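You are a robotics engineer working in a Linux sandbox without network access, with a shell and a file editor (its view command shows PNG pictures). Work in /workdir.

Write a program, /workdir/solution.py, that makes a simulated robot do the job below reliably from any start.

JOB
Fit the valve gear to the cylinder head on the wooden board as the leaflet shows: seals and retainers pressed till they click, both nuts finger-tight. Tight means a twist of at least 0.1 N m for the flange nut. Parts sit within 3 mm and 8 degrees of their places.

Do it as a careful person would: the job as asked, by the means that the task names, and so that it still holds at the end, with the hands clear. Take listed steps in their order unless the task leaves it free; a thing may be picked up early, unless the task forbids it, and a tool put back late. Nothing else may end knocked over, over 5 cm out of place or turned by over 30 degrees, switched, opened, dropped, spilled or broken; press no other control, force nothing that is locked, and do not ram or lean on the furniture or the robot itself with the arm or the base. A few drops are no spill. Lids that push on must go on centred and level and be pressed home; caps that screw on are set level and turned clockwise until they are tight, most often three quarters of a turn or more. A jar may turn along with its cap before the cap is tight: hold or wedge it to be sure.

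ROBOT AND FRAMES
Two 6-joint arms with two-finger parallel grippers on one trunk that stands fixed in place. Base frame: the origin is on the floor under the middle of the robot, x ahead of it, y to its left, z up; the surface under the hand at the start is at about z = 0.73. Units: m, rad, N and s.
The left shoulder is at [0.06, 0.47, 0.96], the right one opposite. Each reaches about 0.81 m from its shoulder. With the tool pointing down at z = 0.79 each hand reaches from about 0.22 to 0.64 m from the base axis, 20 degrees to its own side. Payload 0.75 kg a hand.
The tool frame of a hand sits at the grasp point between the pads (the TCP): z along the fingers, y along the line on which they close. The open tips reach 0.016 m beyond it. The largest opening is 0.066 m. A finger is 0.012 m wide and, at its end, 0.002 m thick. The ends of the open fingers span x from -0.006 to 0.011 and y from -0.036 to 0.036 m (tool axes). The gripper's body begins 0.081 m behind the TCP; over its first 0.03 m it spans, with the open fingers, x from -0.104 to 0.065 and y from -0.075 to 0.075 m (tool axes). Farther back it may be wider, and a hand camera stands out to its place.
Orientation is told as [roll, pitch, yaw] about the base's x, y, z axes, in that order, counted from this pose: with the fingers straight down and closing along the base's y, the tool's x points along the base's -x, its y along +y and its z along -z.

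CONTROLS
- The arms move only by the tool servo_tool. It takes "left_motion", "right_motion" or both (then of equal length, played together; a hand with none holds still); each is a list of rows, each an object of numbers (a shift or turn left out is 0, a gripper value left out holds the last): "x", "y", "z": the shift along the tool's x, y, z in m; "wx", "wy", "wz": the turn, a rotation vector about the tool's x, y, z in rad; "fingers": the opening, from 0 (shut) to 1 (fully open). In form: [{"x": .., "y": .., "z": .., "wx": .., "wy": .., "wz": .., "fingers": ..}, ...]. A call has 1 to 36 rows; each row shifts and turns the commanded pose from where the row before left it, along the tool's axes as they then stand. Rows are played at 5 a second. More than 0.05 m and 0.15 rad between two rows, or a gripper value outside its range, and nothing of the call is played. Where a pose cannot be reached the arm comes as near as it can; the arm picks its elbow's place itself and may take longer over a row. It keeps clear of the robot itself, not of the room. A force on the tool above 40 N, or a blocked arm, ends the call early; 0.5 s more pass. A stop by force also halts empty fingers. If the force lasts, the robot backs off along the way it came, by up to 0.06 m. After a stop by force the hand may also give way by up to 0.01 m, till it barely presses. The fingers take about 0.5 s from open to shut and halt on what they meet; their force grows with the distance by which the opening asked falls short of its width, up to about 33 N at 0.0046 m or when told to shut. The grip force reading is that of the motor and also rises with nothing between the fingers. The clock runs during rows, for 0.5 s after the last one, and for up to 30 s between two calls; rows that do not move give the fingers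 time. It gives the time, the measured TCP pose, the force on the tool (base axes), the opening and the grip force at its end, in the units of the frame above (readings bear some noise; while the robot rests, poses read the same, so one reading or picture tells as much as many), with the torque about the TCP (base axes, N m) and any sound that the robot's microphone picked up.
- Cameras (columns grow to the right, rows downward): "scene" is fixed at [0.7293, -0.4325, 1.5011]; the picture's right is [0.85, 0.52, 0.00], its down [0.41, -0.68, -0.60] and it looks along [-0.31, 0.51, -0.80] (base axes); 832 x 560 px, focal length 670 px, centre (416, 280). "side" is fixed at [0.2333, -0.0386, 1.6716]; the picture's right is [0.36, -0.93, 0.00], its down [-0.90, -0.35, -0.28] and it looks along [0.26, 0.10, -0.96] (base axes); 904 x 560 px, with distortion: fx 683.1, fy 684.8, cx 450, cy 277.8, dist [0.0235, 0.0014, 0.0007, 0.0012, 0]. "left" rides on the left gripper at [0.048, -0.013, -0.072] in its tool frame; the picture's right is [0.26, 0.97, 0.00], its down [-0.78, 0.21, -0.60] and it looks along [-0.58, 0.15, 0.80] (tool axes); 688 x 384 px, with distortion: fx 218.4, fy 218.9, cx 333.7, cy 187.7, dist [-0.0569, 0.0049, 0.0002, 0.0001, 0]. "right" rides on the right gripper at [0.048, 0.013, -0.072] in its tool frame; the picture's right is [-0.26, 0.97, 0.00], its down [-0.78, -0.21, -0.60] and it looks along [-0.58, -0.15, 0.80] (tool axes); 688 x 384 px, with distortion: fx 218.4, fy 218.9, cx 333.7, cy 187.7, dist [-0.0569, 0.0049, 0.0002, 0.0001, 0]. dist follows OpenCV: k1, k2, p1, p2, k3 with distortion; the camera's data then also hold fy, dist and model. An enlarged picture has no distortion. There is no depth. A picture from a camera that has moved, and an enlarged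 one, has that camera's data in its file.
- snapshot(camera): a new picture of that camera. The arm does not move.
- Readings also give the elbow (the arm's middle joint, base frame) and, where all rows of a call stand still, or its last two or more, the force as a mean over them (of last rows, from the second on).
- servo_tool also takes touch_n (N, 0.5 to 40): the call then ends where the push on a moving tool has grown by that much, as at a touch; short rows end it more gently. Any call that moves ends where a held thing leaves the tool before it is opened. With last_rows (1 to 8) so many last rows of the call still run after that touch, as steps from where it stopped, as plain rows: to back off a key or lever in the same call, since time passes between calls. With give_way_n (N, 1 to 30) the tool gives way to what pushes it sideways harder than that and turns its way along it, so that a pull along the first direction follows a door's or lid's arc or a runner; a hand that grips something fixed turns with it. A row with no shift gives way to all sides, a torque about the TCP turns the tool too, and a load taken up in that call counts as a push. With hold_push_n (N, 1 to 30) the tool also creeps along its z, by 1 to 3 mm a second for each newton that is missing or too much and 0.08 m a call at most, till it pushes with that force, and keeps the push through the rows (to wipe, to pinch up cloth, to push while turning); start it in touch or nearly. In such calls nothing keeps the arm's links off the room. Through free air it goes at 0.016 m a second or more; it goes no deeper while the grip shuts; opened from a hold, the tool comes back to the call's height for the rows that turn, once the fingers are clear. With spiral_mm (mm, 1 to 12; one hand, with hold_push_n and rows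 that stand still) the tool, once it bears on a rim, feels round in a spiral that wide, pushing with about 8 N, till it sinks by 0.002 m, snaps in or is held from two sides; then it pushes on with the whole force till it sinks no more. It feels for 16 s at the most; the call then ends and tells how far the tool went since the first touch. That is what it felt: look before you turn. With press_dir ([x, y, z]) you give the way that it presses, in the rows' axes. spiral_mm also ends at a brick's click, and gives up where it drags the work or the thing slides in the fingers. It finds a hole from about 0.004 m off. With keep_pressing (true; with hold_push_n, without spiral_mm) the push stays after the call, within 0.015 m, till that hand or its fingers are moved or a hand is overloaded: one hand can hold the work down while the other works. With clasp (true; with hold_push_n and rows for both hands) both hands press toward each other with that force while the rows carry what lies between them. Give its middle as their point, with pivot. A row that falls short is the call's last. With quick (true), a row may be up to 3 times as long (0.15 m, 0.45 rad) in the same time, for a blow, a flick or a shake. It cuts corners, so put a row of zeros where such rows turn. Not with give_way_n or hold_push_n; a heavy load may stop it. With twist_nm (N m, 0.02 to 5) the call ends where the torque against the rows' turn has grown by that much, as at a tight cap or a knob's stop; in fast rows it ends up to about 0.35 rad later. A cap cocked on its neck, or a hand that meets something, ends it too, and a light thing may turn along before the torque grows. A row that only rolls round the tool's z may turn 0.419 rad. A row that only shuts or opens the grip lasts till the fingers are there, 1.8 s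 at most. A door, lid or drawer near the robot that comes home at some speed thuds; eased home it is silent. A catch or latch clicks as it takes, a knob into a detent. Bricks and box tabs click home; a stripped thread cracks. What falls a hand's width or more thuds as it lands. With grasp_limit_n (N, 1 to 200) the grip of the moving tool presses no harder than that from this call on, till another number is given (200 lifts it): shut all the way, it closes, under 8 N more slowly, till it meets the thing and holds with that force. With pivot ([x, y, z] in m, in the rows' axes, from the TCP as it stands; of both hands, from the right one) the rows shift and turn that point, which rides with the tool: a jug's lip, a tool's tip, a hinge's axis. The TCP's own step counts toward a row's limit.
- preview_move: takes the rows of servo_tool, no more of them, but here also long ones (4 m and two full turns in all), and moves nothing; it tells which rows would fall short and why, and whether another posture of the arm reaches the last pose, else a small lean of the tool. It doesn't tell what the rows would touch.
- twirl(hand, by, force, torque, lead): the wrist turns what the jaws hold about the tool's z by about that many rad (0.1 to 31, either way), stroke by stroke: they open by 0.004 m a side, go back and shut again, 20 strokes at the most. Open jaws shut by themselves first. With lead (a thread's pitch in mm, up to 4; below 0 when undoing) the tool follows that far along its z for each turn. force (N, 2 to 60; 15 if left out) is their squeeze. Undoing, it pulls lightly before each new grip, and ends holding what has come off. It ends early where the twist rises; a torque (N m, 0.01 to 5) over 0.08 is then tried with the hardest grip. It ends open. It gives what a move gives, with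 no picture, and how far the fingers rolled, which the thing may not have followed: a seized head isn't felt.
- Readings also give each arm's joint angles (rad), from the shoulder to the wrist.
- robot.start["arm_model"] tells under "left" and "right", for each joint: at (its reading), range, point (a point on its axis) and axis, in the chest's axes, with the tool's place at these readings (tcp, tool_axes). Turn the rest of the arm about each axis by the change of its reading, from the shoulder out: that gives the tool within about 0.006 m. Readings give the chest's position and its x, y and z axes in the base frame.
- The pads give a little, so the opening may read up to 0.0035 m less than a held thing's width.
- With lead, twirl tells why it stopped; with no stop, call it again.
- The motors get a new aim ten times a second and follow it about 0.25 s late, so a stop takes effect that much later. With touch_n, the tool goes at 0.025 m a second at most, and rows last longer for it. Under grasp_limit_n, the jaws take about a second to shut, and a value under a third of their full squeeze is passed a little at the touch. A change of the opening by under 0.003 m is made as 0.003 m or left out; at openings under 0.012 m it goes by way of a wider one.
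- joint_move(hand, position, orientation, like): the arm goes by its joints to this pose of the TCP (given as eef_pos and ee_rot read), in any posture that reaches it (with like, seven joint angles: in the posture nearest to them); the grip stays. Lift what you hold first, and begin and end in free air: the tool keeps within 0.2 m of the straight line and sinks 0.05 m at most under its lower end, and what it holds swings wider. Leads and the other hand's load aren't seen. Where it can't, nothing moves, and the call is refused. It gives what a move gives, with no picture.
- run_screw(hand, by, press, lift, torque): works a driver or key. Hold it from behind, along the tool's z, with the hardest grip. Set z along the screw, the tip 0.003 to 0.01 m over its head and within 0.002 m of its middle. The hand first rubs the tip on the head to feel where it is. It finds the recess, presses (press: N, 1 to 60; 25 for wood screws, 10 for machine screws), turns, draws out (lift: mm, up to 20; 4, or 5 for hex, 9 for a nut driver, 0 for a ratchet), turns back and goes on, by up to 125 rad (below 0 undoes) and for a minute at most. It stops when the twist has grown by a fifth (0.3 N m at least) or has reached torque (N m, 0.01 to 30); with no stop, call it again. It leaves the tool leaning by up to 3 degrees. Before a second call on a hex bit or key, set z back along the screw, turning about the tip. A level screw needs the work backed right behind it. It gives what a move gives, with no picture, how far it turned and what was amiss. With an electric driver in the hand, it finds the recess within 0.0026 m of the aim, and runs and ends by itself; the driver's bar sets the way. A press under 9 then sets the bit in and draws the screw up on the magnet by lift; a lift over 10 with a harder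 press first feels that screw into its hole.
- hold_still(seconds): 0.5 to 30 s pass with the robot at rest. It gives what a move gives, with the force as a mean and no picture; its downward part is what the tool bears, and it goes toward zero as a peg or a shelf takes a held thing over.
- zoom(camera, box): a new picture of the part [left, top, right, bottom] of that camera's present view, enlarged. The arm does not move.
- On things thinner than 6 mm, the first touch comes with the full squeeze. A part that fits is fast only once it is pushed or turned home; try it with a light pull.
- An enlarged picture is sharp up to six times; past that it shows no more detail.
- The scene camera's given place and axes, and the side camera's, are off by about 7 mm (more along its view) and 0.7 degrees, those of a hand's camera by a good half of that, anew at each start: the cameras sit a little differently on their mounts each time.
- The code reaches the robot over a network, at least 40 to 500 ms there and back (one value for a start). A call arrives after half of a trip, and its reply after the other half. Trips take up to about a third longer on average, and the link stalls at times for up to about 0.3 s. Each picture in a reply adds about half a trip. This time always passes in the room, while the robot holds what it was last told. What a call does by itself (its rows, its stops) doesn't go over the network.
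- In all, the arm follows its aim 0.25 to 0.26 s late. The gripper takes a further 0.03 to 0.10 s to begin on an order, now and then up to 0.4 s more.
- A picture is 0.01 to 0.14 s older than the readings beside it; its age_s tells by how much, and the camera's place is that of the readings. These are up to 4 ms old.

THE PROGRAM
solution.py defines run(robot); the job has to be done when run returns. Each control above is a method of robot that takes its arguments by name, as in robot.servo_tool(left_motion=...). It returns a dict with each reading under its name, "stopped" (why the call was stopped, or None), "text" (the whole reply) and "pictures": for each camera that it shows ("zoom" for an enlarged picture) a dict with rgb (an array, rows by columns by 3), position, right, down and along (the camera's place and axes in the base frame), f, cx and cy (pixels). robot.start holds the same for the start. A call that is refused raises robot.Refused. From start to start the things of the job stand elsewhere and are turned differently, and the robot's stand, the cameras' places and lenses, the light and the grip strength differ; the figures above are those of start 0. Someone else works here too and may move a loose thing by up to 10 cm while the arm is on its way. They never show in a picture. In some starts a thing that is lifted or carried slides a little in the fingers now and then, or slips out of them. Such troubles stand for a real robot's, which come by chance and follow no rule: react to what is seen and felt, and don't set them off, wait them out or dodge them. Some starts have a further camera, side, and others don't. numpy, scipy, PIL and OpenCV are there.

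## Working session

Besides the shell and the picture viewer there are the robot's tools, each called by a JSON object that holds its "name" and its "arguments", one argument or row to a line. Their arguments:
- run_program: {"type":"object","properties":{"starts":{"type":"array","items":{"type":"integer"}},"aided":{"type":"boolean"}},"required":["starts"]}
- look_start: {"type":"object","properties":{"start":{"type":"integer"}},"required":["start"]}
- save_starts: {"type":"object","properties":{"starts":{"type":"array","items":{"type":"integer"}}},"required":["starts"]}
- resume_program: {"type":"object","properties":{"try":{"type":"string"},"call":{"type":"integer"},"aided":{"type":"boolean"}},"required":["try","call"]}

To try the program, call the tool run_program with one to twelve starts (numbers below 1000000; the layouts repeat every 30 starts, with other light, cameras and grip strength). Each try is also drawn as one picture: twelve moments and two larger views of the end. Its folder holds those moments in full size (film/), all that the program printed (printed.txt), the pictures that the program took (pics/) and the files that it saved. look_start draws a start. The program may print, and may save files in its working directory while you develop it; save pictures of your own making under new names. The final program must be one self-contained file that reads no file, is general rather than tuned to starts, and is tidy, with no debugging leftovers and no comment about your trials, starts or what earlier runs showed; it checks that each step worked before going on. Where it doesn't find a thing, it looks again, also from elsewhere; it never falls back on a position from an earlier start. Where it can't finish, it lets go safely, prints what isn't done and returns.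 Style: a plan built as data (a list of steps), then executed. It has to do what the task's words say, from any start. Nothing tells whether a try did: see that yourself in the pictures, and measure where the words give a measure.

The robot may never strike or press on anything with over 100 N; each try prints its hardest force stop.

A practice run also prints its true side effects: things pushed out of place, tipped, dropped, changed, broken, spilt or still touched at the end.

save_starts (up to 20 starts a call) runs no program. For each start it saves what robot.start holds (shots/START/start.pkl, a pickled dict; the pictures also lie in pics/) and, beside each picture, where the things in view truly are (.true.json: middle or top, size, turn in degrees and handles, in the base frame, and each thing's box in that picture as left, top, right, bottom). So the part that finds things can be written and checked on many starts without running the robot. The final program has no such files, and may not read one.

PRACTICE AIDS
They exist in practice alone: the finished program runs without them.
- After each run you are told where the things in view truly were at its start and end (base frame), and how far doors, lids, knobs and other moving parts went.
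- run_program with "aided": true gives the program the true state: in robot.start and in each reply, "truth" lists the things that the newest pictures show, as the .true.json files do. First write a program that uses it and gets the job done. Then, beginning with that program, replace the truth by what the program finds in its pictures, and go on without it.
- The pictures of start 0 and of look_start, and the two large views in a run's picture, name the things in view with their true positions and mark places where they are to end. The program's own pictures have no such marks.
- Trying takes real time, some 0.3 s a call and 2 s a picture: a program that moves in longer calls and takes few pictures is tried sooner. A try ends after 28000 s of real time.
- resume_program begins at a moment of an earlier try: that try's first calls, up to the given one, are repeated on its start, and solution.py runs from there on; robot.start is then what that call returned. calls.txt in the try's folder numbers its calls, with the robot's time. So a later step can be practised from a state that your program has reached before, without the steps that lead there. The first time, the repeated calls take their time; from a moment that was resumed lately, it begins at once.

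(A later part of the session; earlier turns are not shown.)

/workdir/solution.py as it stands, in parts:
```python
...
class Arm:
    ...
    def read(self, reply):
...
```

```bash
cd /workdir && cmp solution.py /tmp/final_041.py && echo same && python -c "import ast;ast.parse(open('solution.py').read());print('parses')" && ls runs | tail -12 && ls runs/041_start999997 && grep -n "open(\|pickle\|truth\|imwrite" solution.py | head
```

```text
same
parses
040_start4003
040_start59
041_start123471
041_start18744
041_start2054
041_start31845
041_start5210
041_start640403
041_start706
041_start88338
041_start9922
041_start999997
calls.txt
film
film.png
pics
printed.txt
solution.py
```

```bash
cd /workdir && for d in runs/041_*; do echo "== $d"; tail -n 25 $d/printed.txt | cut -c1-200; done
```

```text
== runs/041_start123471
The valve gear is fitted.
== runs/041_start18744
The valve gear is fitted.
== runs/041_start2054
fit outer spring 1 of 2: the left arm was stopped: stopped in row 4 (left hand): the held thing left the tool; the commanded pose is now the measured one
The valve gear is fitted.
== runs/041_start31845
The valve gear is fitted.
== runs/041_start5210
The valve gear is fitted.
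== runs/041_start640403
fit retainer 2 of 2: the right arm was stopped: stopped in row 5 (right hand): the held thing left the tool; the commanded pose is now the measured one
The valve gear is fitted.
== runs/041_start706
The valve gear is fitted.
== runs/041_start88338
The valve gear is fitted.
== runs/041_start9922
fit retainer 2 of 2: the right arm was stopped: stopped in row 5 (right hand): the held thing left the tool; the commanded pose is now the measured one
The valve gear is fitted.
== runs/041_start999997
fit rocker carrier 1 of 1: the right arm was stopped: stopped in row 4 (right hand): the held thing left the tool; the commanded pose is now the measured one
fit rocker carrier 1 of 1: the rocker carrier is not in the fingers
The valve gear is fitted.
```

View /workdir/runs/041_start999997/film.png

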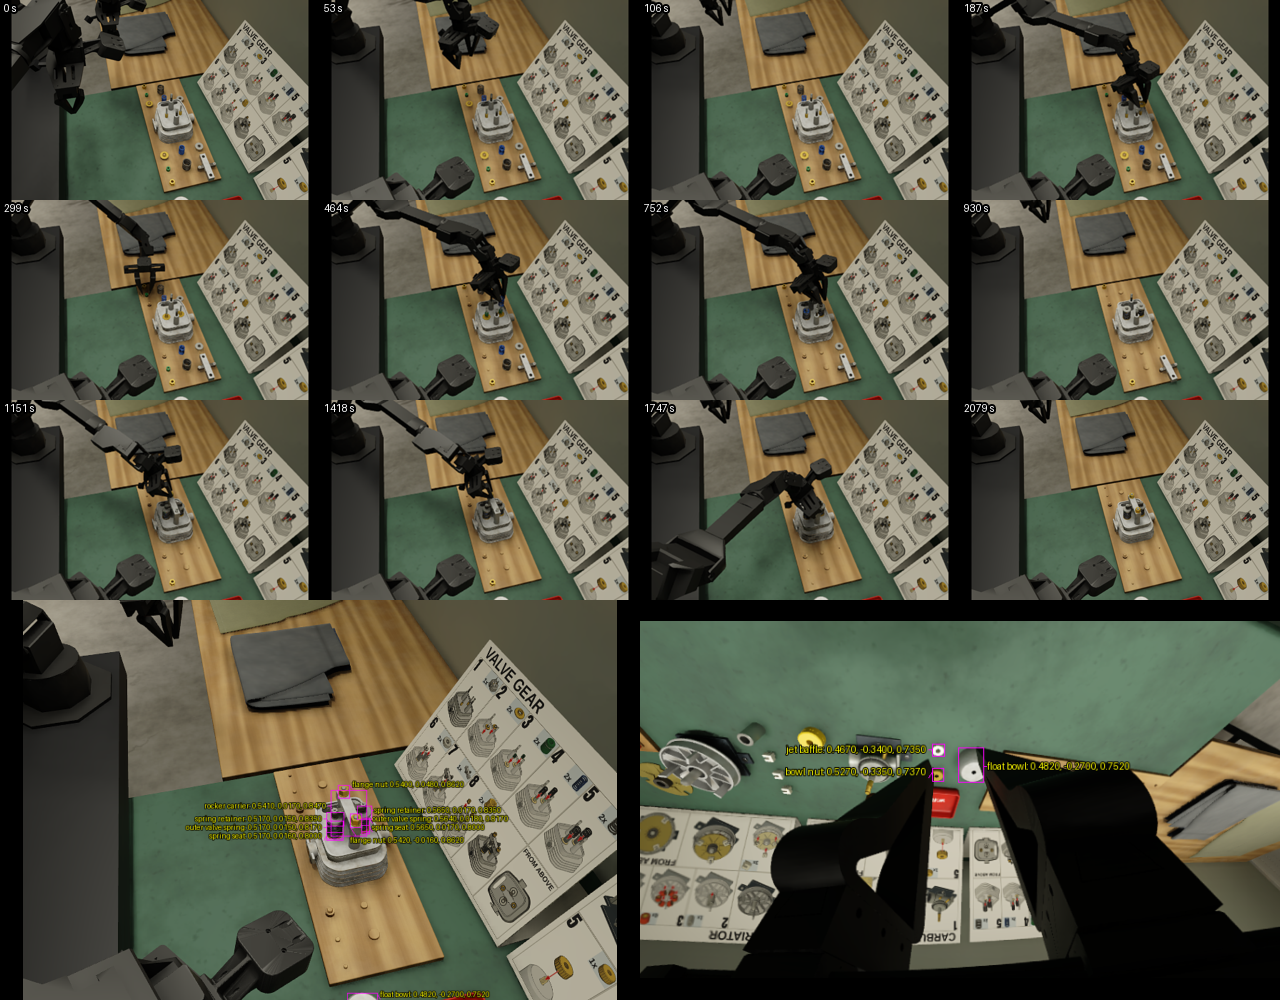

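View /workdir/runs/041_start9922/film.png

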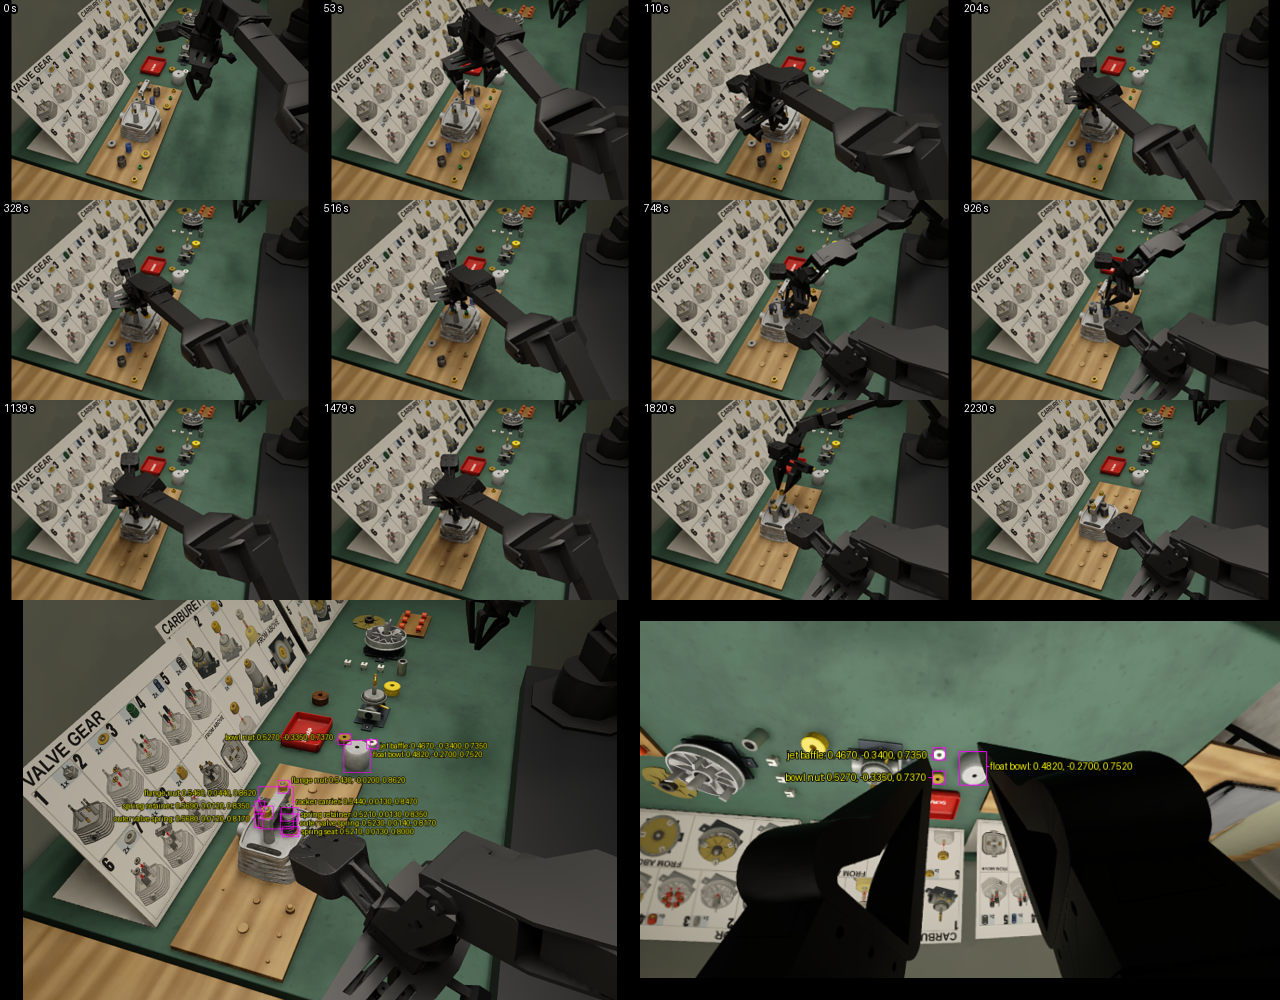

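```bash
cd /workdir && grep -n -i "twirl\|twist\|torque\|tight" solution.py | cut -c1-190; echo; grep -n -i "twirl" runs/041_start9922/calls.txt | cut -c1-330 | tail -20; echo; grep -n -i "twirl" runs/041_start706/calls.txt | cut -c1-330 | tail
```

```text
6:turned till they stay behind the twisting fingers.
815:    def twist(self):
816:        """The torque on the tool about the vertical."""
817:        return self.reply[f'{self.name}_ft_torque'][2]
1586:    def tighten(self, kind, post):
1587:        """Runs a nut down in strokes about its own axis, till it stays behind the twisting fingers."""
1592:        friction, twist, near, slips = 0.0, 0.0, False, 0
1597:                if near and slip > 10 * DEG and twist > 0.12:
1599:                    if twist > 0.24 or slips == 3:
1614:            turn, twist = self.turn_nut(arm, nut, turn, pull, 4 if near else 1, friction)
1617:            friction = abs(arm.twist())
1618:        raise Trouble('the nut does not come tight')
1630:        """Turns the gripped nut clockwise, stopping once it has resisted twice. Gives the turn and the highest twist."""
1631:        centre, start, twists = nut.pose[:3, 3], arm.tool(), []
1632:        while len(twists) < stages and sum(twist > 0.15 for twist in twists) < 2:
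1633:            arm.follow(arm.rows(arm.arc(centre + shift * len(twists) / stages, -angle / stages, shift / stages)) + [STILL])
1634:            twists.append(arm.twist() - friction)
1637:        return turn, max(twists)
1661:    put, click, screw = (Fitter.fit,), (Fitter.fit, Fitter.press), (Fitter.fit, Fitter.tighten)
```

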